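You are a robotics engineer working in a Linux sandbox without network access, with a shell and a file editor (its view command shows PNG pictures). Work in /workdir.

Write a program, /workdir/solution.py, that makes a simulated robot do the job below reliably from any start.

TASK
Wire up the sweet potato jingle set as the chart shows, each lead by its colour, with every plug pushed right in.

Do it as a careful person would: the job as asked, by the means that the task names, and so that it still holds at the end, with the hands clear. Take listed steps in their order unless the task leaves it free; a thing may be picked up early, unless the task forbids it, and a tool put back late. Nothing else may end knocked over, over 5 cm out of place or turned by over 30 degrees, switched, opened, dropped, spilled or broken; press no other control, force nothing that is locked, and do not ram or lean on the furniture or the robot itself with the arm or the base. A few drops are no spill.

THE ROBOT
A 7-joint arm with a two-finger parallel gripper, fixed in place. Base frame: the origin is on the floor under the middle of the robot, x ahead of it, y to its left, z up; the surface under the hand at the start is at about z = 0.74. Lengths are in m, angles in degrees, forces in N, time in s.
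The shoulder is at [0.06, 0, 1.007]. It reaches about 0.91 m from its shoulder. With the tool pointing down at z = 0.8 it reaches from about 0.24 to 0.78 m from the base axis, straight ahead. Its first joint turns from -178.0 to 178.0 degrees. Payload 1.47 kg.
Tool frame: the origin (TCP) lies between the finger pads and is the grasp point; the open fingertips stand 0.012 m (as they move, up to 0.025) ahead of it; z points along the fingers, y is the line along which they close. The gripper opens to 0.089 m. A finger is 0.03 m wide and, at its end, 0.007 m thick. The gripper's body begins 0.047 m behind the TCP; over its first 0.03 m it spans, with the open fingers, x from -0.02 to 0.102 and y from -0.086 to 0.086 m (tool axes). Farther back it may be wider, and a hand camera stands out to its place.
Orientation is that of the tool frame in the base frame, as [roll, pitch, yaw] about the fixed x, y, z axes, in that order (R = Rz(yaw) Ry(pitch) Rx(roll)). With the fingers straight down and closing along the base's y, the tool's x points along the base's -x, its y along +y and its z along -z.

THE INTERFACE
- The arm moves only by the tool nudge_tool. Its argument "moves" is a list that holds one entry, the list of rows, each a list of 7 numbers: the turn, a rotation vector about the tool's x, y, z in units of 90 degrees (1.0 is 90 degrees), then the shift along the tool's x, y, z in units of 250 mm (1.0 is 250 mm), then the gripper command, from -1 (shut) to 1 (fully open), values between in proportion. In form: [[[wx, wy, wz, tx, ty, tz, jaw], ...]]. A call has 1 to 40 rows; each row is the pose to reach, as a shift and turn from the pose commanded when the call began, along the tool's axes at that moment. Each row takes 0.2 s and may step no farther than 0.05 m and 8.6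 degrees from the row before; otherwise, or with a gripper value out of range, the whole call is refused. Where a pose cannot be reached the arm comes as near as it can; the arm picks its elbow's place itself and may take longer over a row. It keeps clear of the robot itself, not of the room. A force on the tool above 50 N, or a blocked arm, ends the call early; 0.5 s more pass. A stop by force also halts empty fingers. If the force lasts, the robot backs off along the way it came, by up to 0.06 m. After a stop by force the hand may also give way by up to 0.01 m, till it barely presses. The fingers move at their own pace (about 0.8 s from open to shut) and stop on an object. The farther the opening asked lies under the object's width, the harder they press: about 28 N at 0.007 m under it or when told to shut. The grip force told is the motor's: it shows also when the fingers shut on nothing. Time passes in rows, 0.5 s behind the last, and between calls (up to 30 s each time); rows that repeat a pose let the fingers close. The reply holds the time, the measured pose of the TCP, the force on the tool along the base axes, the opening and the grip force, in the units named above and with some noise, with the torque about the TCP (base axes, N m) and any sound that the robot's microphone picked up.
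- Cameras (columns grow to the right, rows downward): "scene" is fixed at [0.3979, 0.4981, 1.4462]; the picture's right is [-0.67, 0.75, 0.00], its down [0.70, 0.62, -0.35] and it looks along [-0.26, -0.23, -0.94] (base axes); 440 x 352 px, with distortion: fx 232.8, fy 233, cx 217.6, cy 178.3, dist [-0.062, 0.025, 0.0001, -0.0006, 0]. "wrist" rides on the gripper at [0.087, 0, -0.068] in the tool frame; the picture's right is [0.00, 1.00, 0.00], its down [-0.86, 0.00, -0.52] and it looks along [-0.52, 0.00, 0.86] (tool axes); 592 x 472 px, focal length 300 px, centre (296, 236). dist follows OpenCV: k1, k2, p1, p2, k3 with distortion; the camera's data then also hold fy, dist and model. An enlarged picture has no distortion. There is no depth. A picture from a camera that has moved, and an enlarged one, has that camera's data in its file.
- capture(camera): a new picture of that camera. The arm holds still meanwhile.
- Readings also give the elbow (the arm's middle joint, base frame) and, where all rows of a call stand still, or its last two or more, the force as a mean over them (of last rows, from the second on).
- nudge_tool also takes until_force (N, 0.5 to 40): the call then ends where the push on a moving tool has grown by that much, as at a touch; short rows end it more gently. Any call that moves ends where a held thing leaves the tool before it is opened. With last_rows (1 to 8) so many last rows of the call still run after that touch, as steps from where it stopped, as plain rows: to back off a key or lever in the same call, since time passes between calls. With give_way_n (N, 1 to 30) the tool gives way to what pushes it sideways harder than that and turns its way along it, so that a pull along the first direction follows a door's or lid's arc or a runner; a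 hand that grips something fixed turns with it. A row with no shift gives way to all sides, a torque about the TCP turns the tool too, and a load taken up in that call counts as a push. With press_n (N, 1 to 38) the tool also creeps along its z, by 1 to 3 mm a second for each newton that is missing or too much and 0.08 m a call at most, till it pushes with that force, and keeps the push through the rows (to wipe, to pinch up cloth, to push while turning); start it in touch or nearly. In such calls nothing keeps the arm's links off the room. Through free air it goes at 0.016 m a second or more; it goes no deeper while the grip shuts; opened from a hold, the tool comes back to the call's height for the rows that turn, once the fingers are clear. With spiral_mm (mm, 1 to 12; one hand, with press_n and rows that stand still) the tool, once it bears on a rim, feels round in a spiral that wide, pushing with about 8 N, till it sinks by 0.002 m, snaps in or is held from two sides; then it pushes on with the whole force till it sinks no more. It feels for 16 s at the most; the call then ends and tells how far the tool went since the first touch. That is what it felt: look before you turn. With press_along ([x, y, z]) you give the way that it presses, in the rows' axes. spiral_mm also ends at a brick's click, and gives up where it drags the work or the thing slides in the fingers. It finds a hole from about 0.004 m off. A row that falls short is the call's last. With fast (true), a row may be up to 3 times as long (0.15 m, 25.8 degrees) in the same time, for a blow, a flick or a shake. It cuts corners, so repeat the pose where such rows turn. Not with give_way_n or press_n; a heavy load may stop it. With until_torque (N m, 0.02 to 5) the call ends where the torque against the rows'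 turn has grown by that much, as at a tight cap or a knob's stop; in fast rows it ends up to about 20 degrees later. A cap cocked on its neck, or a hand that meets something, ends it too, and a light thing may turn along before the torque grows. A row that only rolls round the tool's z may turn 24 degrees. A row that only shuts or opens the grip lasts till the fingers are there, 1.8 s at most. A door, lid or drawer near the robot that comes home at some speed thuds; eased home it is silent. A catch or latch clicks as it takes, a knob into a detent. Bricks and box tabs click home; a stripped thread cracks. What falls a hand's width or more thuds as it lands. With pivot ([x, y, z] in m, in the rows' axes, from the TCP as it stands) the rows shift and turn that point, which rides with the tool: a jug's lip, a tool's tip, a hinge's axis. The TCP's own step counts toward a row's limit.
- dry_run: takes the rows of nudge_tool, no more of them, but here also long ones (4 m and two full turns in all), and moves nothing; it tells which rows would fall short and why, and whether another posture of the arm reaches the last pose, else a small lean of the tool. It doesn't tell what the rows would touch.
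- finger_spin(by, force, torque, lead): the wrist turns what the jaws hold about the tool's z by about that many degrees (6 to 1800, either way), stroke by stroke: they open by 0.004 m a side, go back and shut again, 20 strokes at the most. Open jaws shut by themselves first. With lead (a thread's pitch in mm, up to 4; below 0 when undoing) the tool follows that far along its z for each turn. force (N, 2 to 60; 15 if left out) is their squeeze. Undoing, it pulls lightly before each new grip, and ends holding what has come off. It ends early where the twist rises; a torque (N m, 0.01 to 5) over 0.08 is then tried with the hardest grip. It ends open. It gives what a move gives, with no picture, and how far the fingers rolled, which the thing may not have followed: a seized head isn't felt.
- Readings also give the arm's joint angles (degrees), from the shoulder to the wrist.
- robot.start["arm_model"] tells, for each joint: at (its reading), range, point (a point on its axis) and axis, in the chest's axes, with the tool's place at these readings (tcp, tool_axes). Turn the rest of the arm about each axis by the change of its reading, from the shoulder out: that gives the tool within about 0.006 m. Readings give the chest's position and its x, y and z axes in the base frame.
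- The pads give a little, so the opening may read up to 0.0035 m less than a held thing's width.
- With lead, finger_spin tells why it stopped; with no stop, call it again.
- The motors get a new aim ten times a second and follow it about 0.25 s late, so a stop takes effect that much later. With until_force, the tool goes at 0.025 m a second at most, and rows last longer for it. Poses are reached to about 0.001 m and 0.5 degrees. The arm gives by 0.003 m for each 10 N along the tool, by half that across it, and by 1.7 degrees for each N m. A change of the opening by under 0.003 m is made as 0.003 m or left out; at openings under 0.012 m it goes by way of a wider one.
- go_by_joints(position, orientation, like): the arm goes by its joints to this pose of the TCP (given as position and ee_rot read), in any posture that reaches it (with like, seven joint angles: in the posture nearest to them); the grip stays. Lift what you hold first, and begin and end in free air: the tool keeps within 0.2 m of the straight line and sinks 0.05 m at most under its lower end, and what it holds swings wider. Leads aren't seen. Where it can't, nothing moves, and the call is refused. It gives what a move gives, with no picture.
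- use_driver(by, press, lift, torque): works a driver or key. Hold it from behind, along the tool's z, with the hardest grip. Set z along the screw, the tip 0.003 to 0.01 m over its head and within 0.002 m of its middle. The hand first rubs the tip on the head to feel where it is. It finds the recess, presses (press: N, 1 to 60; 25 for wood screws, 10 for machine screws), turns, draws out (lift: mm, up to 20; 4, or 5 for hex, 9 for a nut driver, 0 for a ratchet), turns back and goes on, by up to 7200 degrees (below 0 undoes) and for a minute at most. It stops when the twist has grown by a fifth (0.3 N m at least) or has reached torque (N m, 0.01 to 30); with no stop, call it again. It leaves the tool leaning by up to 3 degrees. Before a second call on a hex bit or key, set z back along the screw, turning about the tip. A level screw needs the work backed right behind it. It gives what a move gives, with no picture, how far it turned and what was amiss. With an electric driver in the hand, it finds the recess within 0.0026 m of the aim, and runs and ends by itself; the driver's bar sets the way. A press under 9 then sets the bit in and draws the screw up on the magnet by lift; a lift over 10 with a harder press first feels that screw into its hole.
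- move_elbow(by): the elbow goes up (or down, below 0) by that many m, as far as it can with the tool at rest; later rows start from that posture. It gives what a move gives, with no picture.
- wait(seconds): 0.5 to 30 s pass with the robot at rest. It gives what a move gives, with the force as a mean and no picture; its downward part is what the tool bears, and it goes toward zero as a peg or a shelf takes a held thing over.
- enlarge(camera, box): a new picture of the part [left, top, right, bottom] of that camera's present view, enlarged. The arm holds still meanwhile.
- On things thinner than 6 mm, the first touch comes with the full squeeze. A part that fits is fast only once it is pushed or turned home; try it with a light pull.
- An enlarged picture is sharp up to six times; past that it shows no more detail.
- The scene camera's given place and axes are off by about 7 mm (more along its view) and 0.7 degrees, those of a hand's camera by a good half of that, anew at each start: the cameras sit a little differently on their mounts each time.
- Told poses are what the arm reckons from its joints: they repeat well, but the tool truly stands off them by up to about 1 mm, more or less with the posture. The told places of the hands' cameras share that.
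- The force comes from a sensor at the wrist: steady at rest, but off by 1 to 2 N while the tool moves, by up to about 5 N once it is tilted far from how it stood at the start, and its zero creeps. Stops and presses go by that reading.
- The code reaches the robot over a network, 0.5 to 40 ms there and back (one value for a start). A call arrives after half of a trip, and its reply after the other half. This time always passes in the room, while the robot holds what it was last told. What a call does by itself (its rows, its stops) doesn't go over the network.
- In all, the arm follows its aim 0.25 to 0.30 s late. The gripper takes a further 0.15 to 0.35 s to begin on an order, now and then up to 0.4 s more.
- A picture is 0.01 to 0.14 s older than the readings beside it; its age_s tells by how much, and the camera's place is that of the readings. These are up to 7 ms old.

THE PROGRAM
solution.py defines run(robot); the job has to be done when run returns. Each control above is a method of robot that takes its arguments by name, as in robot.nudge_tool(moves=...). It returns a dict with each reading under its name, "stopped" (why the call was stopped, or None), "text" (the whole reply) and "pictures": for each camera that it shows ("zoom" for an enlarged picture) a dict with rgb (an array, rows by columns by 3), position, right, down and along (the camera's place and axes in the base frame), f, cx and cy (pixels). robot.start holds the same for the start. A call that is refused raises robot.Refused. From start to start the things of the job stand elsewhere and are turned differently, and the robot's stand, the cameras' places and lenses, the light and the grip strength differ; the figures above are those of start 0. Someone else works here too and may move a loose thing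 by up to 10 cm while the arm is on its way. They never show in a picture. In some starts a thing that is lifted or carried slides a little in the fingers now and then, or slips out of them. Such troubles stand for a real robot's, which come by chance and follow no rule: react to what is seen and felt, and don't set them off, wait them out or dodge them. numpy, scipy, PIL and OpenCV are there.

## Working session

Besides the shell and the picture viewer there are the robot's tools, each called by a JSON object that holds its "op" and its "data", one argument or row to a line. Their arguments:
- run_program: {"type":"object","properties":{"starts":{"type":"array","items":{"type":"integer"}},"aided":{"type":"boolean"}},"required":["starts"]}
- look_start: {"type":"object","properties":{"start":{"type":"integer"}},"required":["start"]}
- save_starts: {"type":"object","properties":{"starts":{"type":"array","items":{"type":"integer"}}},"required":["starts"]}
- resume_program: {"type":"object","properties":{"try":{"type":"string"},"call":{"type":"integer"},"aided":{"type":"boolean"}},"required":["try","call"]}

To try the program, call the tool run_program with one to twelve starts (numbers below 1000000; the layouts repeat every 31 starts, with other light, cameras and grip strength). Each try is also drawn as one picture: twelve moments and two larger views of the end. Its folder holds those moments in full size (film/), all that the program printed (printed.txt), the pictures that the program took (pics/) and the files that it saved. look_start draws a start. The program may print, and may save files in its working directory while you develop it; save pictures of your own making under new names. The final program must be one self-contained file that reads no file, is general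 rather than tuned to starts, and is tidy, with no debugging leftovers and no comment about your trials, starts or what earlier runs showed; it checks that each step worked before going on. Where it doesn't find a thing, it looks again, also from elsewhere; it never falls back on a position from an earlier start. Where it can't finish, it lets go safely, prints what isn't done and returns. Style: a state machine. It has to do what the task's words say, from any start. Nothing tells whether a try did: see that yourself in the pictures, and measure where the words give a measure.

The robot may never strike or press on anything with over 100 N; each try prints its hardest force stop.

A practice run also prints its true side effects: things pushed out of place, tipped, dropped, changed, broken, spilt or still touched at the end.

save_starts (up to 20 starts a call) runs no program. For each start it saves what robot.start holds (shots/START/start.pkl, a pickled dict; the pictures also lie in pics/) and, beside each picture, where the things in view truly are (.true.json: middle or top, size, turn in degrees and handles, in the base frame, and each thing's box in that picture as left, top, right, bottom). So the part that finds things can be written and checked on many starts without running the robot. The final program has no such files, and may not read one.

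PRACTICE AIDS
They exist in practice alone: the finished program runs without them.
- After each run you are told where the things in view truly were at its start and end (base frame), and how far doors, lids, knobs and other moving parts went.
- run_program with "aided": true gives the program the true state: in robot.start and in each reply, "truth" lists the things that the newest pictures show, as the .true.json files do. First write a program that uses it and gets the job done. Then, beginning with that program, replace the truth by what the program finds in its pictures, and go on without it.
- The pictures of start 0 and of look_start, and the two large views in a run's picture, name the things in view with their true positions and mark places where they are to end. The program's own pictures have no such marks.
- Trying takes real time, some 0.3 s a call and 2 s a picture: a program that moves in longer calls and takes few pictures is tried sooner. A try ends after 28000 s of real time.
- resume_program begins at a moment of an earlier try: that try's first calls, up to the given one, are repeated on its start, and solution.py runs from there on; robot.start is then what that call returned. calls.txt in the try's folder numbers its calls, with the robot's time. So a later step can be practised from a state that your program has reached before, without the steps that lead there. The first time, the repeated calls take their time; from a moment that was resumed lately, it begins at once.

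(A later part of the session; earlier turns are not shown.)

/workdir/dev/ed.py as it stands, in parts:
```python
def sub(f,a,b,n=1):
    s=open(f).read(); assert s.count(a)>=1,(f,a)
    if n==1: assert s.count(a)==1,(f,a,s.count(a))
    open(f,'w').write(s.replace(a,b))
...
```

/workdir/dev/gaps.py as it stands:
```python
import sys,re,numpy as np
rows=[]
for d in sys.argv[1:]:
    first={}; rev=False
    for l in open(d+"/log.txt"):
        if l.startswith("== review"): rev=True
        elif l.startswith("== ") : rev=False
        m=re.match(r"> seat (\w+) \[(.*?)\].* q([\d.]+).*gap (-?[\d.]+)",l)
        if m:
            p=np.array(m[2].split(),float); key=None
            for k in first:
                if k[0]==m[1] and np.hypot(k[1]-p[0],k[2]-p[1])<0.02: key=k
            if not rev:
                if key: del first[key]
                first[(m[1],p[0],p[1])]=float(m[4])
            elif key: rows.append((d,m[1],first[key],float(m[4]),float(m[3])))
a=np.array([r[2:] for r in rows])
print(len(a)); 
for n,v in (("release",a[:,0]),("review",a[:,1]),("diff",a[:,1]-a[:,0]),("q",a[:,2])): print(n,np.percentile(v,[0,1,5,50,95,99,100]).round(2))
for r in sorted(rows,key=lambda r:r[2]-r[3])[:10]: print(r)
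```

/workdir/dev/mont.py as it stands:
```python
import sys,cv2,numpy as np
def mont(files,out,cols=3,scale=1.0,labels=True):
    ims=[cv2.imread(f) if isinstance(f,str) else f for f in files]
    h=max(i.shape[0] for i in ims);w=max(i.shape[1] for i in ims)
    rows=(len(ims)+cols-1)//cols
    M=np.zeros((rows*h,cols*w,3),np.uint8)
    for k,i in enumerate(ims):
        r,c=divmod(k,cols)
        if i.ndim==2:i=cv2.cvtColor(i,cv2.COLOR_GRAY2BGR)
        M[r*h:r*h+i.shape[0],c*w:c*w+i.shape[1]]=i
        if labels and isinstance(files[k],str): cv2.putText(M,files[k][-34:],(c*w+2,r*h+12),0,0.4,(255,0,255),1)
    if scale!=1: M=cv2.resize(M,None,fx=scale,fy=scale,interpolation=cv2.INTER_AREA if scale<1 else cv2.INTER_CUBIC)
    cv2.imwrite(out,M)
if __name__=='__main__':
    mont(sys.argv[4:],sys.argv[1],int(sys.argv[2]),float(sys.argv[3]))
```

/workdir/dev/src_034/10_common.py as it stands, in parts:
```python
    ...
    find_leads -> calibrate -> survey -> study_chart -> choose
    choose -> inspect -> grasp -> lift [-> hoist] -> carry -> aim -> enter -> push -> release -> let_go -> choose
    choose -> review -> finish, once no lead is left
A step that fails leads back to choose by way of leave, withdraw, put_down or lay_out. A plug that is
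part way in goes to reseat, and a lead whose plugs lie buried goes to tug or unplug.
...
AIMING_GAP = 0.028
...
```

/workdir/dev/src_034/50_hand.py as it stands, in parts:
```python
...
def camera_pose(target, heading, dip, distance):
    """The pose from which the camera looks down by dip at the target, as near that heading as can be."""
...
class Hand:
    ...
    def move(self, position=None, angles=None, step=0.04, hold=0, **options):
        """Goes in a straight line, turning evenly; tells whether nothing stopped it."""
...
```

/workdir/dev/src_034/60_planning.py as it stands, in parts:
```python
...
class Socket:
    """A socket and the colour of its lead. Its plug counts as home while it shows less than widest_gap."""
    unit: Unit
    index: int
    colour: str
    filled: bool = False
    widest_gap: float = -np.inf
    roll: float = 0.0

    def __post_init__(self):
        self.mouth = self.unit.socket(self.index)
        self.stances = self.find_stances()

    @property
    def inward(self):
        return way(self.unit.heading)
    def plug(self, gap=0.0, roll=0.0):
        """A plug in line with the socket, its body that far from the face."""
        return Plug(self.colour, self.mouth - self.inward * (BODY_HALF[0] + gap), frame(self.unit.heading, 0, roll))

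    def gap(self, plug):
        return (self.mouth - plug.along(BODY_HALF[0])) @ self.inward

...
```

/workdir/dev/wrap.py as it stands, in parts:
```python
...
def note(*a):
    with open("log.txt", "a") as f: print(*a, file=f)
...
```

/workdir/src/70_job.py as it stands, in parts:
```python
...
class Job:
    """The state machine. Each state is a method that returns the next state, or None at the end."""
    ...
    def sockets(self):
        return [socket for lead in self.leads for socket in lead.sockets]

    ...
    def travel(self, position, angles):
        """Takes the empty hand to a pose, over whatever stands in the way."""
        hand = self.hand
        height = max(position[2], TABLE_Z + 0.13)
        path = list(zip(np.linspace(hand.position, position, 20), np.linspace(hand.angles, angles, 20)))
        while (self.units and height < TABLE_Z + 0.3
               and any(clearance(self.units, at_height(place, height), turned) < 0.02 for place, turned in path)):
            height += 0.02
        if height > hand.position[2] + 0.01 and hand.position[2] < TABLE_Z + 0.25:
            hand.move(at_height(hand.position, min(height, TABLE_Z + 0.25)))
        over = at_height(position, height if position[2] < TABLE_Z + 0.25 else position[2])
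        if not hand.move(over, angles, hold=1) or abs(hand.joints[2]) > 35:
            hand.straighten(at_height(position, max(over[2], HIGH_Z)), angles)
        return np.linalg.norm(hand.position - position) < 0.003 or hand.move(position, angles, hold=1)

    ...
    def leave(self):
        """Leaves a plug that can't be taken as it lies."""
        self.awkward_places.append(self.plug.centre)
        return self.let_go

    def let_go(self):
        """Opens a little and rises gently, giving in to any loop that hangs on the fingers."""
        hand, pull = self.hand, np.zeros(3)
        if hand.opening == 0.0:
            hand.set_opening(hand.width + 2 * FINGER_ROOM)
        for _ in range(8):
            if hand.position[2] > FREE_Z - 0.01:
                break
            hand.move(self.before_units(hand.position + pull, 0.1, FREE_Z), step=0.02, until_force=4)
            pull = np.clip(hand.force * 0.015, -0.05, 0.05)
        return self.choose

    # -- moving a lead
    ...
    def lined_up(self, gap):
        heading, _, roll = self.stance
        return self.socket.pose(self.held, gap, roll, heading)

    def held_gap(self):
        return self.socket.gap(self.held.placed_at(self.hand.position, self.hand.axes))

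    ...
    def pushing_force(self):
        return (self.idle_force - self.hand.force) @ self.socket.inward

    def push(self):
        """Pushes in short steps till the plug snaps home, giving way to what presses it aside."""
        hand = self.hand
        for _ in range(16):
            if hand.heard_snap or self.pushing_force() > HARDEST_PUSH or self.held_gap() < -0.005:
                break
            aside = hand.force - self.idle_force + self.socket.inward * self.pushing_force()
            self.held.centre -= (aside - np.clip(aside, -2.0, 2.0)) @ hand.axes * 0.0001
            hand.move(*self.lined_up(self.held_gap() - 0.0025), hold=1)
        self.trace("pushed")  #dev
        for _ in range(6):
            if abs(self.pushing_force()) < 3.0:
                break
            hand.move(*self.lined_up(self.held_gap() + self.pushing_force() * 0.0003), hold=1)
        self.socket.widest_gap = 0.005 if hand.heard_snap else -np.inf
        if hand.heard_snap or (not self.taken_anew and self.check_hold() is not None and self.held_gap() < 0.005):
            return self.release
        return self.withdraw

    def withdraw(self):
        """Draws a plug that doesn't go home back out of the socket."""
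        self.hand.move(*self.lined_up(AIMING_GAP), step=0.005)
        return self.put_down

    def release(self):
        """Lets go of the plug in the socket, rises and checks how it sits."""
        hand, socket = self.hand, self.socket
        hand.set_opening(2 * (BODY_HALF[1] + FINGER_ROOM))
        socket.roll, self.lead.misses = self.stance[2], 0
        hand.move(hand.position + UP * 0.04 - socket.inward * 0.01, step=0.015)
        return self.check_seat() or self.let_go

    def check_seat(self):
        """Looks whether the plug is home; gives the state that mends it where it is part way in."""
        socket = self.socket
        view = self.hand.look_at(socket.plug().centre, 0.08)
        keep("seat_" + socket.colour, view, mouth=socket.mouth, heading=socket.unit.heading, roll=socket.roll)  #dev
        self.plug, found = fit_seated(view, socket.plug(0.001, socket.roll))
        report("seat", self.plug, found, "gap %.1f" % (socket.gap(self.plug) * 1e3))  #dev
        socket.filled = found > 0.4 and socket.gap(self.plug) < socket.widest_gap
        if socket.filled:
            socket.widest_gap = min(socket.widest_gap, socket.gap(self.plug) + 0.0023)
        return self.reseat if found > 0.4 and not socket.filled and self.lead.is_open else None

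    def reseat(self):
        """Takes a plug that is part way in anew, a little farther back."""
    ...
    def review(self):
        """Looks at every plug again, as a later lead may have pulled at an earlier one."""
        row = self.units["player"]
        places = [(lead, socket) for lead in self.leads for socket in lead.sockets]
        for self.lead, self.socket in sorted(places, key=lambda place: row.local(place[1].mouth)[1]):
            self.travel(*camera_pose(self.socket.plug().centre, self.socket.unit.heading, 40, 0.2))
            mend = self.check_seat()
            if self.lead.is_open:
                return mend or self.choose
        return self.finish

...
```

```bash
cd /workdir && cp -r src dev/src_035 && cat dev/ed.py && cat > /tmp/e.py <<'EOF'
import sys; sys.path.insert(0,'dev')
from ed import *
sub(J,'''            pull = np.clip(hand.force * 0.015, -0.05, 0.05)
        return self.choose
''','''            pull = np.clip(hand.force * 0.015, -0.05, 0.05)
        return self.check_seat if self.socket.in_doubt else self.choose
''')
sub(J,'''            if abs(self.pushing_force()) < 3.0:
                break
            hand.move(*self.lined_up(self.held_gap() + self.pushing_force() * 0.0003), hold=1)
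''','''            if np.linalg.norm(hand.force - self.idle_force) < 3.5:
                break
            hand.move(hand.position + (hand.force - self.idle_force) * 0.00027, hold=1)
''')
sub(J,'''        self.hand.move(*self.lined_up(AIMING_GAP), step=0.005)
        return self.put_down
''','''        hand = self.hand
        hand.move(hand.position - self.socket.inward * (AIMING_GAP - self.held_gap()), step=0.003)
        return self.put_down if hand.width > 0.01 else self.release
''')
sub(J,'''        """Lets go of the plug in the socket, rises and checks how it sits."""''','''        """Lets go of the plug in the socket and rises straight off it."""''')
sub(J,'''        socket.roll, self.lead.misses = self.stance[2], 0
''','''        socket.roll, socket.in_doubt, self.lead.misses = self.stance[2], True, 0
''')
sub(J,'''        return self.check_seat() or self.let_go
''','''        return self.let_go
''')
sub(J,'''        """Looks whether the plug is home; gives the state that mends it where it is part way in."""
        socket = self.socket
''','''        """Looks, each time from the same place, whether the plug is home, part way in or missing."""
        socket = self.socket
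        self.travel(*camera_pose(socket.plug().centre, socket.unit.heading, 40, 0.2))
        self.hand.move(hold=1)
''')
sub(J,'''        socket.filled = found > 0.4 and socket.gap(self.plug) < socket.widest_gap
        if socket.filled:
            socket.widest_gap = min(socket.widest_gap, socket.gap(self.plug) + 0.0023)
        return self.reseat if found > 0.4 and not socket.filled and self.lead.is_open else None
''','''        socket.filled = found > 0.4 and socket.gap(self.plug) < socket.widest_gap
        if socket.filled:
            socket.widest_gap = min(socket.widest_gap, socket.gap(self.plug) + 0.0023)
        socket.in_doubt = found > 0.4 and not socket.filled
        return self.reseat if socket.in_doubt and self.lead.is_open else self.choose
''')
sub(J,'''            self.travel(*camera_pose(self.socket.plug().centre, self.socket.unit.heading, 40, 0.2))
            mend = self.check_seat()
            if self.lead.is_open:
                return mend or self.choose
''','''            mend = self.check_seat()
            if self.lead.is_open:
                return mend
''')
sub(L,'''    """A socket and the colour of its lead. Its plug counts as home while it shows less than widest_gap."""
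''','''    """A socket and the colour of its lead.

    It is filled while its plug shows less than widest_gap, and in doubt while a plug may be part way in.
    """
''')
sub(L,'''    filled: bool = False
''','''    filled: bool = False
    in_doubt: bool = False
''')
sub(C,'''    choose -> inspect -> grasp -> lift [-> hoist] -> carry -> aim -> enter -> push -> release -> let_go -> choose
''','''    choose -> inspect -> grasp -> lift [-> hoist] -> carry -> aim -> enter -> push -> release
    release -> let_go -> check_seat -> choose
''')
EOF
python3 /tmp/e.py; cat dev/build.py; cat dev/survey_only.py
```

```text
def sub(f,a,b,n=1):
    s=open(f).read(); assert s.count(a)>=1,(f,a)
    if n==1: assert s.count(a)==1,(f,a,s.count(a))
    open(f,'w').write(s.replace(a,b))
def between(f,a,b,new):
    s=open(f).read(); i=s.index(a); j=s.index(b,i) if b else len(s); open(f,'w').write(s[:i]+new+s[j:])
C,K,U,S,P,H,L,J=['/workdir/src/'+x for x in('10_common.py','20_calibration.py','30_units.py','32_sockets.py','40_plugs.py','50_hand.py','60_planning.py','70_job.py')]
"""build.py final | dev [extra.py]"""
import glob,sys,re
src=''.join(open(f).read() for f in sorted(glob.glob('/workdir/src/[0-9]*.py')))
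if sys.argv[1]=='final': src=''.join(l for l in src.splitlines(True) if not l.rstrip().endswith('#dev'))
else: src+=''.join('\n'+open(f).read() for f in sys.argv[2:])+open('/workdir/dev/wrap.py').read()
compile(src,'solution.py','exec'); open('/workdir/solution.py','w').write(src); print(len(src.splitlines()),'lines')
Job.choose = lambda self: None
```

```bash
cd /workdir && cat > dev/false_alarm.py <<'EOF'
_review = Job.review
def review(self):
    if not hasattr(self, "alarmed"):
        self.alarmed = True
        k = int(abs(self.hand.mount[0]) * 1e4) % 8
        self.sockets[k].widest_gap = -np.inf
        note("! forced alarm", self.sockets[k].colour, self.sockets[k].unit.name)
    return _review(self)
Job.review = review
EOF
python3 dev/build.py dev dev/false_alarm.py; cat dev/ev.py
```

```text
1668 lines
"""one line for each attempt"""
import sys,re
for d in sys.argv[1:]:
    if d.startswith('-'): continue
    print('##',d); L=open(d+'/log.txt').read().split('\n'); out=[]; cur=None; pic=''
    for i,l in enumerate(L):
        m=re.match(r'   \[pic k(\d+)',l)
        if m: pic=m.group(1)
        if l.startswith('== '):
            s=l[3:]
            if s=='choose': cur=[]; out.append(cur)
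            elif cur is not None and s in('inspect','tug','unplug'): cur.append('k'+pic)
            if cur is not None and s in('leave','tug','unplug','lay_out','put_down','withdraw','reseat','review','finish'): cur.append(s.upper())
            continue
        if cur is None: continue
        w=l.split()
        if l.startswith('> '):
            q=re.search(r' q(\S+)',l).group(1).lstrip('0'); e=re.search(r'err (\S+) (\S+) (\S+)',l); e='(%s %s)'%(e.group(1),e.group(3)) if e else ''
            ch=re.search(r'ch \[ *(\S+)',l).group(1)
            cur.append({'top':'%s top%s %s/%s'%(w[2],q,w[-2].split('.')[0],w[-1].split('.')[0]),'hover':'hov'+q+e,'held':'h'+q+':'+ch+e,'seat':'seat'+q+':'+w[-1]}[w[1]])
        elif l.startswith('stance'): cur.append(w[1][:4])
        elif l.startswith('! ring'): cur.append('ring'+re.sub(r'\s+',' ',l.split(']',1)[1]).replace(' 0. ]',']').replace('[ ','[').strip())
        elif re.match('! (touch|spiral|pushed)',l):
            v=[x.split() for x in re.findall(r'\[([^]]*)\]',l)]; cur.append('%s%s/%sN%s'%(w[1][0].upper(),v[0][0],v[2][0].rstrip('.'),'*' if w[-1]=='True' else ''))
        elif l.startswith('! tug'): cur.append(w[2])
        elif l.startswith('! aside None'): cur.append('nocable')
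        elif l.startswith('!!'): cur.append(l[3:])
        elif 'Error' in l: cur.append(l)
        elif l.startswith('  #'):
            if 'until_force=7 stopped' in l: cur.append('DRAG'+w[0])
            if 'until_force=4 stopped' in l: cur.append('HOOK'+w[0])
            if 'passed its limit' in l: cur.append('FORCE'+w[0])
            if 'out of reach' in l or 'short' in l: cur.append('REACH'+w[0])
            if 'leaves' in l or ' left ' in l or 'thud' in l: cur.append('DROP'+w[0])
    for c in out:
        s=' '.join(c)
        s=s.replace("turn PUT_DOWN","turn*")
        if s and ('-a' in sys.argv or re.search('[A-Z]{3}|Error',s) or '*' not in s): print(s)
```

{"op": "run_program", "data": {
  "starts": [204,235,205,206,209,210,211,212]
}}

```text
start 204: the program ran to its end; ended at 1032 s after 504 calls; force stops 0; side effects: none; picture: runs/036_start204/film.png
truly, at the start (base frame, m): red lead middle [0.049, 0.506, 0.743]; red plug middle [0.123, 0.381, 0.747], turned -139.0 degrees; red plug middle [0.162, 0.415, 0.747], turned -139.0 degrees; green lead middle [0.373, 0.377, 0.743]; green plug middle [0.247, 0.442, 0.747], turned 62.0 degrees; green plug middle [0.271, 0.487, 0.747], turned 62.0 degrees; blue lead middle [0.122, 0.667, 0.743]; blue plug middle [0.166, 0.536, 0.747], turned -165.0 degrees; blue plug middle [0.216, 0.549, 0.747], turned -165.0 degrees; yellow lead middle [0.314, 0.185, 0.743]; yellow plug middle [0.204, 0.278, 0.747], turned 39.0 degrees; yellow plug middle [0.244, 0.311, 0.747], turned 39.0 degrees
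truly, at the end (base frame, m): red lead middle [0.072, 0.58, 0.753]; red plug middle [0.256, 0.571, 0.774], turned -46.0 degrees; red plug middle [0.064, 0.763, 0.774], turned -44.0 degrees; green lead middle [0.118, 0.524, 0.752]; green plug middle [0.164, 0.666, 0.774], turned -45.0 degrees; green plug middle [0.292, 0.538, 0.774], turned -45.0 degrees; blue lead middle [0.314, 0.329, 0.753]; blue plug middle [0.454, 0.376, 0.774], turned -45.0 degrees; blue plug middle [0.326, 0.504, 0.774], turned -45.0 degrees; yellow lead middle [0.369, 0.284, 0.753]; yellow plug middle [0.359, 0.469, 0.774], turned -44.0 degrees; yellow plug middle [0.552, 0.276, 0.774], turned -45.0 degrees

start 235: the program ran to its end; ended at 1062 s after 521 calls; force stops 0; side effects: none; picture: runs/036_start235/film.png
truly, at the start (base frame, m): red lead middle [0.049, 0.506, 0.743]; red plug middle [0.123, 0.381, 0.747], turned -139.0 degrees; red plug middle [0.162, 0.415, 0.747], turned -139.0 degrees; green lead middle [0.373, 0.377, 0.743]; green plug middle [0.247, 0.442, 0.747], turned 62.0 degrees; green plug middle [0.271, 0.487, 0.747], turned 62.0 degrees; blue lead middle [0.122, 0.667, 0.743]; blue plug middle [0.166, 0.536, 0.747], turned -165.0 degrees; blue plug middle [0.216, 0.549, 0.747], turned -165.0 degrees; yellow lead middle [0.314, 0.185, 0.743]; yellow plug middle [0.244, 0.311, 0.747], turned 39.0 degrees
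truly, at the end (base frame, m): red lead middle [0.073, 0.58, 0.754]; red plug middle [0.257, 0.571, 0.774], turned -45.0 degrees; red plug middle [0.064, 0.764, 0.774], turned -44.0 degrees; green lead middle [0.117, 0.526, 0.752]; green plug middle [0.164, 0.666, 0.774], turned -45.0 degrees; green plug middle [0.292, 0.538, 0.774], turned -45.0 degrees; blue lead middle [0.313, 0.329, 0.753]; blue plug middle [0.454, 0.376, 0.774], turned -45.0 degrees; blue plug middle [0.326, 0.505, 0.774], turned -45.0 degrees; yellow lead middle [0.369, 0.284, 0.753]; yellow plug middle [0.359, 0.469, 0.774], turned -45.0 degrees; yellow plug middle [0.551, 0.276, 0.774], turned -45.0 degrees

start 205: the program ran to its end; ended at 1002 s after 493 calls; force stops 0; side effects: none; picture: runs/036_start205/film.png
truly, at the start (base frame, m): red lead middle [0.123, 0.592, 0.743]; red plug middle [0.133, 0.448, 0.747], turned -166.0 degrees; red plug middle [0.184, 0.461, 0.747], turned -166.0 degrees; green lead middle [0.4, 0.271, 0.743]; green plug middle [0.302, 0.381, 0.747], turned 31.0 degrees; green plug middle [0.347, 0.408, 0.747], turned 31.0 degrees; blue lead middle [0.207, 0.634, 0.743]; blue plug middle [0.259, 0.496, 0.747], turned -149.0 degrees; blue plug middle [0.303, 0.523, 0.747], turned -149.0 degrees; yellow lead middle [0.377, 0.112, 0.737]; yellow plug middle [0.311, 0.24, 0.747], turned 17.0 degrees; yellow plug middle [0.361, 0.255, 0.747], turned 17.0 degrees
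truly, at the end (base frame, m): red lead middle [0.178, 0.545, 0.757]; red plug middle [0.362, 0.535, 0.774], turned -45.0 degrees; red plug middle [0.17, 0.728, 0.774], turned -44.0 degrees; green lead middle [0.235, 0.471, 0.759]; green plug middle [0.271, 0.631, 0.774], turned -45.0 degrees; green plug middle [0.399, 0.503, 0.774], turned -20.0 degrees; blue lead middle [0.412, 0.299, 0.763]; blue plug middle [0.561, 0.341, 0.774], turned -45.0 degrees; blue plug middle [0.432, 0.469, 0.774], turned 135.0 degrees; yellow lead middle [0.492, 0.265, 0.753]; yellow plug middle [0.658, 0.241, 0.774], turned -45.0 degrees; yellow plug middle [0.464, 0.433, 0.774], turned -43.0 degrees

start 206: the program ran to its end; ended at 996 s after 481 calls; force stops 0; side effects: none; picture: runs/036_start206/film.png
truly, at the start (base frame, m): red lead middle [0.189, 0.463, 0.743]; red plug middle [0.247, 0.33, 0.747], turned -146.0 degrees; red plug middle [0.29, 0.359, 0.747], turned -146.0 degrees; green lead middle [0.522, 0.162, 0.744]; green plug middle [0.48, 0.295, 0.747], turned 4.0 degrees; green plug middle [0.531, 0.315, 0.747], turned 6.0 degrees; blue lead middle [0.296, 0.574, 0.743]; blue plug middle [0.349, 0.449, 0.747], turned -163.0 degrees; blue plug middle [0.399, 0.463, 0.747], turned -163.0 degrees; yellow lead middle [0.465, 0.238, 0.743]; yellow plug middle [0.364, 0.341, 0.747], turned 33.0 degrees; yellow plug middle [0.406, 0.372, 0.747], turned 35.0 degrees
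truly, at the end (base frame, m): red lead middle [0.249, 0.475, 0.751]; red plug middle [0.433, 0.464, 0.773], turned -45.0 degrees; red plug middle [0.241, 0.658, 0.774], turned -45.0 degrees; green lead middle [0.317, 0.412, 0.753]; green plug middle [0.47, 0.433, 0.774], turned -45.0 degrees; green plug middle [0.341, 0.56, 0.774], turned -45.0 degrees; blue lead middle [0.5, 0.218, 0.757]; blue plug middle [0.631, 0.27, 0.774], turned -45.0 degrees; blue plug middle [0.503, 0.398, 0.774], turned -50.0 degrees; yellow lead middle [0.545, 0.178, 0.76]; yellow plug middle [0.536, 0.363, 0.774], turned -46.0 degrees; yellow plug middle [0.728, 0.169, 0.775], turned -45.0 degrees

start 209: the program ran to its end; ended at 1070 s after 498 calls; force stops 0; side effects: none; picture: runs/036_start209/film.png
truly, at the start (base frame, m): red lead middle [0.077, 0.497, 0.743]; red plug middle [0.205, 0.429, 0.747], turned -108.0 degrees; red plug middle [0.221, 0.478, 0.747], turned -108.0 degrees; green lead middle [0.647, 0.209, 0.743]; green plug middle [0.522, 0.287, 0.747], turned 48.0 degrees; green plug middle [0.557, 0.325, 0.747], turned 48.0 degrees; blue lead middle [0.245, 0.621, 0.743]; blue plug middle [0.294, 0.493, 0.747], turned -165.0 degrees; blue plug middle [0.344, 0.507, 0.747], turned -165.0 degrees; yellow lead middle [0.576, 0.131, 0.743]; yellow plug middle [0.436, 0.167, 0.747], turned 65.0 degrees; yellow plug middle [0.458, 0.214, 0.747], turned 65.0 degrees
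truly, at the end (base frame, m): red lead middle [0.214, 0.509, 0.753]; red plug middle [0.399, 0.5, 0.774], turned -45.0 degrees; red plug middle [0.205, 0.693, 0.774], turned -44.0 degrees; green lead middle [0.263, 0.449, 0.774]; green plug middle [0.305, 0.595, 0.774], turned -45.0 degrees; green plug middle [0.433, 0.467, 0.774], turned 135.0 degrees; blue lead middle [0.459, 0.257, 0.753]; blue plug middle [0.596, 0.306, 0.774], turned -45.0 degrees; blue plug middle [0.468, 0.434, 0.774], turned -44.0 degrees; yellow lead middle [0.511, 0.212, 0.763]; yellow plug middle [0.5, 0.398, 0.774], turned 136.0 degrees; yellow plug middle [0.693, 0.206, 0.774], turned -46.0 degrees

start 210: the program ran to its end; ended at 1063 s after 512 calls; force stops 0; side effects: none; picture: runs/036_start210/film.png
truly, at the start (base frame, m): red lead middle [0.021, 0.467, 0.743]; red plug middle [0.146, 0.394, 0.747], turned -110.0 degrees; red plug middle [0.163, 0.443, 0.747], turned -110.0 degrees; green lead middle [0.439, 0.218, 0.743]; green plug middle [0.333, 0.32, 0.747], turned 36.0 degrees; green plug middle [0.375, 0.351, 0.747], turned 36.0 degrees; blue lead middle [0.207, 0.54, 0.743]; blue plug middle [0.224, 0.399, 0.747], turned -172.0 degrees; blue plug middle [0.275, 0.407, 0.747], turned -172.0 degrees; yellow lead middle [0.392, 0.146, 0.743]; yellow plug middle [0.283, 0.241, 0.747], turned 39.0 degrees; yellow plug middle [0.323, 0.273, 0.747], turned 39.0 degrees
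truly, at the end (base frame, m): red lead middle [0.112, 0.539, 0.755]; red plug middle [0.292, 0.535, 0.774], turned -46.0 degrees; red plug middle [0.099, 0.728, 0.775], turned -44.0 degrees; green lead middle [0.155, 0.497, 0.774]; green plug middle [0.2, 0.631, 0.774], turned -45.0 degrees; green plug middle [0.328, 0.503, 0.774], turned 135.0 degrees; blue lead middle [0.363, 0.29, 0.771]; blue plug middle [0.49, 0.341, 0.774], turned -45.0 degrees; blue plug middle [0.361, 0.468, 0.774], turned 135.0 degrees; yellow lead middle [0.401, 0.252, 0.752]; yellow plug middle [0.394, 0.434, 0.774], turned -45.0 degrees; yellow plug middle [0.587, 0.241, 0.774], turned -45.0 degrees

start 211: the program ran to its end; ended at 1030 s after 500 calls; force stops 0; side effects: none; picture: runs/036_start211/film.png
truly, at the start (base frame, m): red lead middle [0.177, 0.579, 0.743]; red plug middle [0.235, 0.45, 0.747], turned -142.0 degrees; red plug middle [0.277, 0.472, 0.747], turned -140.0 degrees; green lead middle [0.575, 0.23, 0.743]; green plug middle [0.49, 0.35, 0.747], turned 25.0 degrees; green plug middle [0.537, 0.372, 0.747], turned 25.0 degrees; blue lead middle [0.256, 0.502, 0.743]; blue plug middle [0.351, 0.385, 0.747], turned -131.0 degrees; blue plug middle [0.379, 0.429, 0.747], turned -134.0 degrees; yellow lead middle [0.638, 0.169, 0.744]; yellow plug middle [0.519, 0.247, 0.747], turned 42.0 degrees; yellow plug middle [0.553, 0.288, 0.747], turned 47.0 degrees
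truly, at the end (base frame, m): red lead middle [0.266, 0.559, 0.754]; red plug middle [0.241, 0.728, 0.774], turned -43.0 degrees; red plug middle [0.434, 0.536, 0.774], turned -45.0 degrees; green lead middle [0.318, 0.46, 0.758]; green plug middle [0.341, 0.63, 0.774], turned -44.0 degrees; green plug middle [0.469, 0.503, 0.774], turned -45.0 degrees; blue lead middle [0.485, 0.298, 0.755]; blue plug middle [0.63, 0.34, 0.774], turned -45.0 degrees; blue plug middle [0.503, 0.469, 0.774], turned -45.0 degrees; yellow lead middle [0.562, 0.266, 0.752]; yellow plug middle [0.729, 0.241, 0.774], turned -46.0 degrees; yellow plug middle [0.536, 0.434, 0.774], turned -45.0 degrees

start 212: the program ran to its end; ended at 1064 s after 498 calls; force stops 0; side effects: none; picture: runs/036_start212/film.png
truly, at the start (base frame, m): red lead middle [0.018, 0.463, 0.743]; red plug middle [0.125, 0.366, 0.747], turned -122.0 degrees; red plug middle [0.152, 0.41, 0.747], turned -122.0 degrees; green lead middle [0.519, 0.196, 0.743]; green plug middle [0.41, 0.295, 0.747], turned 38.0 degrees; green plug middle [0.451, 0.327, 0.747], turned 38.0 degrees; blue lead middle [0.223, 0.504, 0.743]; blue plug middle [0.237, 0.363, 0.747], turned -173.0 degrees; blue plug middle [0.288, 0.369, 0.747], turned -173.0 degrees; yellow lead middle [0.418, 0.079, 0.743]; yellow plug middle [0.328, 0.192, 0.747], turned 28.0 degrees; yellow plug middle [0.374, 0.217, 0.747], turned 28.0 degrees
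truly, at the end (base frame, m): red lead middle [0.143, 0.507, 0.753]; red plug middle [0.327, 0.5, 0.774], turned -46.0 degrees; red plug middle [0.134, 0.693, 0.774], turned -44.0 degrees; green lead middle [0.191, 0.452, 0.769]; green plug middle [0.234, 0.595, 0.774], turned -45.0 degrees; green plug middle [0.363, 0.468, 0.774], turned 135.0 degrees; blue lead middle [0.388, 0.257, 0.772]; blue plug middle [0.524, 0.305, 0.774], turned -45.0 degrees; blue plug middle [0.397, 0.434, 0.774], turned 135.0 degrees; yellow lead middle [0.44, 0.213, 0.752]; yellow plug middle [0.429, 0.398, 0.774], turned -45.0 degrees; yellow plug middle [0.622, 0.205, 0.774], turned -46.0 degrees
```

```bash
cd /workdir && python3 dev/ev.py runs/036_*; python3 dev/gaps.py runs/036_*; cat runs/036_*/printed.txt | head
```

```text
## runs/036_start204
REVIEW seat1.00:-0.4 seat1.00:1.1 seat1.00:0.2 seat.84:1.0 seat1.00:1.3 RESEAT P3.5/-7N WITHDRAW PUT_DOWN seat.00:1.0
REVIEW seat1.00:-0.5 seat1.00:1.1 seat.98:0.4 seat.80:0.9 seat1.00:1.9 seat1.00:1.0 seat1.00:0.5 seat1.00:1.2 FINISH
## runs/036_start205
REVIEW seat1.00:0.5 RESEAT P0.7/-11N WITHDRAW PUT_DOWN seat.00:1.0
REVIEW seat1.00:-0.4 seat1.00:-0.7 seat1.00:0.9 seat1.00:0.3 seat1.00:-0.2 seat1.00:0.7 seat1.00:-0.3 seat1.00:-0.0 FINISH
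## runs/036_start206
REVIEW seat1.00:0.0 RESEAT P5.4/-31N WITHDRAW PUT_DOWN seat.00:1.0
REVIEW seat1.00:-0.5 seat1.00:0.7 seat1.00:0.6 seat1.00:0.7 seat1.00:-0.7 seat1.00:2.2 seat1.00:1.1 seat.88:-0.4 FINISH
## runs/036_start209
k023 red top1.00 0/0 batt hov1.00 h1.74:0.8 ring[2.9 0.3] T-9.1/-0N REACH#143 S-4.9/-11N P-1.6/-14N* seat1.00:0.6
REVIEW seat1.00:2.5 seat1.00:2.5 seat1.00:2.2 seat.98:1.8 seat1.00:1.6 seat1.00:1.6 RESEAT P5.4/-0N WITHDRAW PUT_DOWN seat.00:1.0
REVIEW seat1.00:2.4 seat1.00:3.1 seat1.00:2.7 seat1.00:1.8 seat1.00:1.9 seat1.00:2.0 seat1.00:2.7 seat1.00:2.1 FINISH
## runs/036_start210
REVIEW seat1.00:0.1 seat1.00:-0.2 seat.92:-0.8 seat.90:0.9 seat1.00:0.0 seat1.00:1.0 seat1.00:-0.6 seat1.00:-0.2 RESEAT P5.7/-30N WITHDRAW PUT_DOWN seat.00:1.0
REVIEW seat1.00:0.3 seat1.00:-0.7 seat.90:-0.7 seat.88:0.7 seat1.00:0.1 seat1.00:1.0 seat1.00:-0.8 seat1.00:-0.6 FINISH
## runs/036_start211
REVIEW seat1.00:0.6 seat1.00:1.0 seat1.00:-0.3 seat.92:0.2 seat1.00:0.4 seat1.00:-0.6 seat1.00:-0.9 RESEAT P5.4/-33N WITHDRAW PUT_DOWN seat.00:1.0
REVIEW seat1.00:0.7 seat1.00:1.0 seat1.00:-0.1 seat.90:0.3 seat1.00:0.5 seat1.00:-0.6 seat1.00:0.8 seat.98:-0.2 FINISH
## runs/036_start212
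REVIEW seat1.00:1.3 seat1.00:1.9 seat1.00:2.4 RESEAT P-0.4/-10N WITHDRAW PUT_DOWN seat.00:1.0
REVIEW seat1.00:1.1 seat1.00:2.2 seat.94:0.4 seat.88:0.5 seat1.00:0.3 seat1.00:1.4 seat1.00:1.7 seat1.00:0.8 FINISH
## runs/036_start235
REVIEW seat1.00:2.1 seat1.00:0.6 seat1.00:-0.9 seat1.00:0.4 seat1.00:1.6 RESEAT P0.3/-9N WITHDRAW PUT_DOWN seat.00:1.0
REVIEW seat1.00:1.9 seat1.00:0.2 seat1.00:-0.8 seat1.00:0.8 seat1.00:1.8 seat1.00:-0.3 seat1.00:1.2 seat1.00:0.5 FINISH
100
release [-1.   -1.   -0.8   0.65  2.4   2.5   2.5 ]
review [-0.9  -0.9  -0.7   0.65  2.4   2.7   3.1 ]
diff [-0.7  -0.6  -0.5   0.    0.7   0.91  1.5 ]
q [0.8  0.84 0.9  1.   1.   1.   1.  ]
('runs/036_start209', 'red', 0.6, 2.1, 1.0)
('runs/036_start206', 'yellow', -0.3, 0.6, 1.0)
('runs/036_start209', 'blue', 2.3, 3.1, 1.0)
('runs/036_start209', 'yellow', 1.9, 2.7, 1.0)
('runs/036_start204', 'blue', 0.3, 1.0, 0.84)
('runs/036_start212', 'red', 0.7, 1.4, 1.0)
('runs/036_start204', 'blue', 0.3, 0.9, 0.8)
('runs/036_start205', 'yellow', 0.3, 0.9, 1.0)
('runs/036_start211', 'blue', -0.2, 0.3, 0.9)
('runs/036_start235', 'yellow', 1.6, 2.1, 1.0)
```

```bash
cd /workdir && grep -n -A28 "#140 " runs/036_start209/log.txt | cut -c1-210; grep -n -B4 "> seat red" runs/036_start209/log.txt | tail -6 | cut -c1-200; f=$(ls runs/036_start209/k*seat_red.png); python3 dev/mont.py /tmp/m.png 2 1 $(echo $f | cut -d' ' -f1) $(echo $f | awk '{print $NF}')
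```

```text
--
763-> seat green [0.3042 0.5951 0.774 ] a 45 0.1 1 q1.00 ch [-3.2 -0.1  0.  -9.9 -0.   0.6  0. ]  gap 2.7
764-  #493 t1063/1585 0.1708 0.6609 0.8701 a 45 19 0 F -0 -1 -0 w28.1 q 71 36 16 90 -30 44 -123 
765-  #494 t1064/1585 0.1711 0.6607 0.8700 a 45 19 0 F -0 -1 -0 w28.1 q 71 35 16 90 -30 44 -123 
766-   [pic k078_seat_red]
767:> seat red [0.2052 0.6942 0.774 ] a 46 0.2 4 q1.00 ch [-0.3 -1.1  0.  29.4 -0.3  0.5  0.1]  gap 2.1
```

View /tmp/m.png

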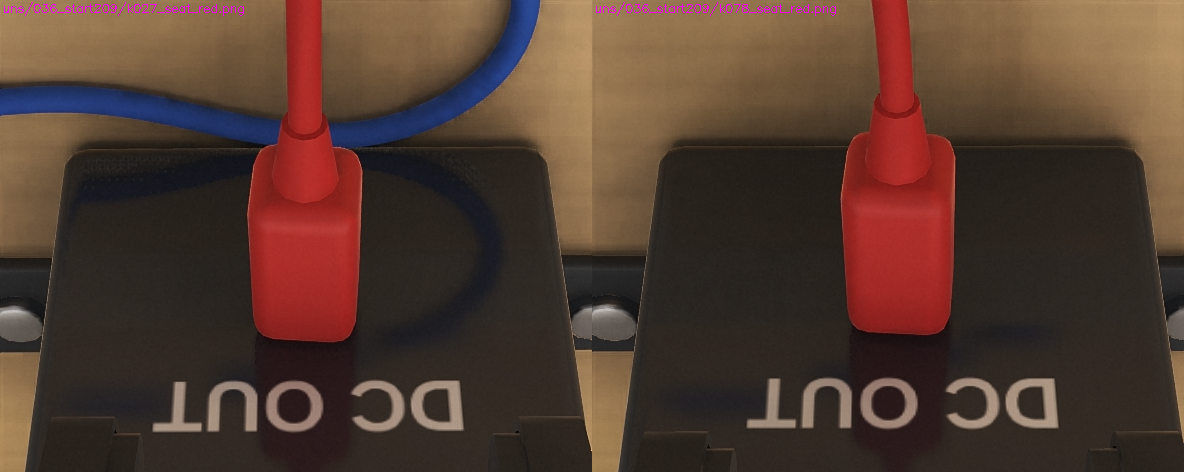

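```bash
cd /workdir && python3 - <<'EOF'
import glob,re,collections
c=collections.Counter()
for f in sorted(glob.glob('runs/0[23]*/log.txt')):
    st=None
    for l in open(f):
        if l.startswith('== '): st=l[3:].strip()
        m=re.search(r'heard: (.*)',l)
        if m:
            c[(st,m[1].strip()[:30])]+=1
            if 'pop' in m[1] and st not in('unplug','withdraw'): print(f,st,l[:150])
for k,v in sorted(c.items(),key=str): print(k,v)
EOF
grep -H "gap -[34]" runs/03[2-6]*/log.txt | cut -c1-170
```

```text
runs/035_start204/log.txt tug   #660 t1651/2879 0.4222 0.2816 0.8457 a -0 -0 -0 F -0 1 -0 w2.3 q 38 8 0 129 0 43 -142 until_force=7  heard: pop

('carry', 'thud') 1
('enter', 'snap') 13
('hoist', 'thud') 2
('let_go', 'thud') 1
('let_go', 'thud, thud') 1
('push', 'snap') 620
('tug', 'pop') 1
('unplug', 'pop') 39
('withdraw', 'pop') 8
runs/032_start138/log.txt:> seat yellow [0.6222 0.2055 0.774 ] a 45 -0.2 0 q1.00 ch [ 4.6 -0.1  0.  39.9 -0.3 -0.9  0. ]  gap -3.4
runs/032_start138/log.txt:> seat yellow [0.4296 0.399  0.774 ] a 45 -0.1 9 q1.00 ch [ 4.4 -0.1  0.  33.4 -0.3 -0.5  0. ]  gap -3.2
runs/032_start138/log.txt:> seat yellow [0.6224 0.2058 0.774 ] a 45 -0.1 1 q1.00 ch [ 2.5  0.4 -0.   0.1  0.  -0.2 -0.1]  gap -3.8
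runs/032_start138/log.txt:> seat blue [0.523  0.3043 0.774 ] a 45 -0.3 -1 q1.00 ch [ 3.8  0.4 -0.  37.6 -0.1 -0.8 -0. ]  gap -3.1
runs/035_start230/log.txt:> seat red [0.3979 0.5    0.774 ] a 45 -0.3 1 q1.00 ch [  4.1  -0.   -0.  -42.4   0.3   0.   -0.3]  gap -3.1
runs/035_start230/log.txt:> seat yellow [0.6928 0.2053 0.774 ] a 45 -0.6 -0 q1.00 ch [ 3.9  0.4 -0.  42.5  0.1 -2.4 -0.1]  gap -3.2
runs/035_start230/log.txt:> seat yellow [0.4996 0.3983 0.774 ] a 46 -0.2 6 q1.00 ch [ 4.7 -0.4 -0.  41.1  0.2 -2.  -0.1]  gap -3.4
runs/035_start230/log.txt:> seat blue [0.5942 0.3044 0.774 ] a 45 -0.4 0 q1.00 ch [ 2.9  0.4 -0.  13.4  0.   1.3 -0.2]  gap -3.3
runs/035_start230/log.txt:> seat blue [0.4665 0.4331 0.774 ] a 45 -0.2 9 q1.00 ch [ 5.3 -0.3 -0.  41.1  0.2 -2.4 -0.1]  gap -4.1
runs/035_start230/log.txt:> seat green [0.4322 0.4666 0.774 ] a 45 -0.3 -0 q1.00 ch [ 4.7  0.  -0.  43.   0.1 -2.1 -0.2]  gap -3.7
runs/035_start230/log.txt:> seat yellow [0.6927 0.2053 0.774 ] a 44 -0.3 0 q1.00 ch [ 1.9  0.5 -0.  -2.8  0.  -1.3 -0.2]  gap -3.1
runs/035_start230/log.txt:> seat blue [0.5946 0.3049 0.774 ] a 45 -0.4 -0 q1.00 ch [ 3.3 -0.2  0.  -1.  -0.1 -0.5 -0.1]  gap -3.9
runs/035_start230/log.txt:> seat yellow [0.5008 0.3986 0.774 ] a 45 -0.2 3 q1.00 ch [  5.8  -0.6  -0.  -41.4   0.3   1.3  -0.1]  gap -4.4
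runs/035_start230/log.txt:> seat blue [0.4677 0.4329 0.7739] a 44 -0.2 -1 q0.80 ch [ 7.9 -2.   0.  29.8 -1.2 -1.1 -0.1]  gap -4.8
runs/035_start230/log.txt:> seat green [0.4328 0.4668 0.774 ] a 45 -0.1 0 q1.00 ch [ 3.5  0.3 -0.   2.3  0.   1.  -0.1]  gap -4.2
runs/035_start230/log.txt:> seat red [0.3982 0.5006 0.774 ] a 44 -0.1 0 q1.00 ch [  4.5   0.4  -0.  -41.7   0.2  -0.2  -0.1]  gap -3.7
runs/035_start230/log.txt:> seat green [0.3042 0.5945 0.774 ] a 45 -0.1 0 q1.00 ch [ 3.2  0.8 -0.  23.5  0.   2.3 -0.2]  gap -3.3
```

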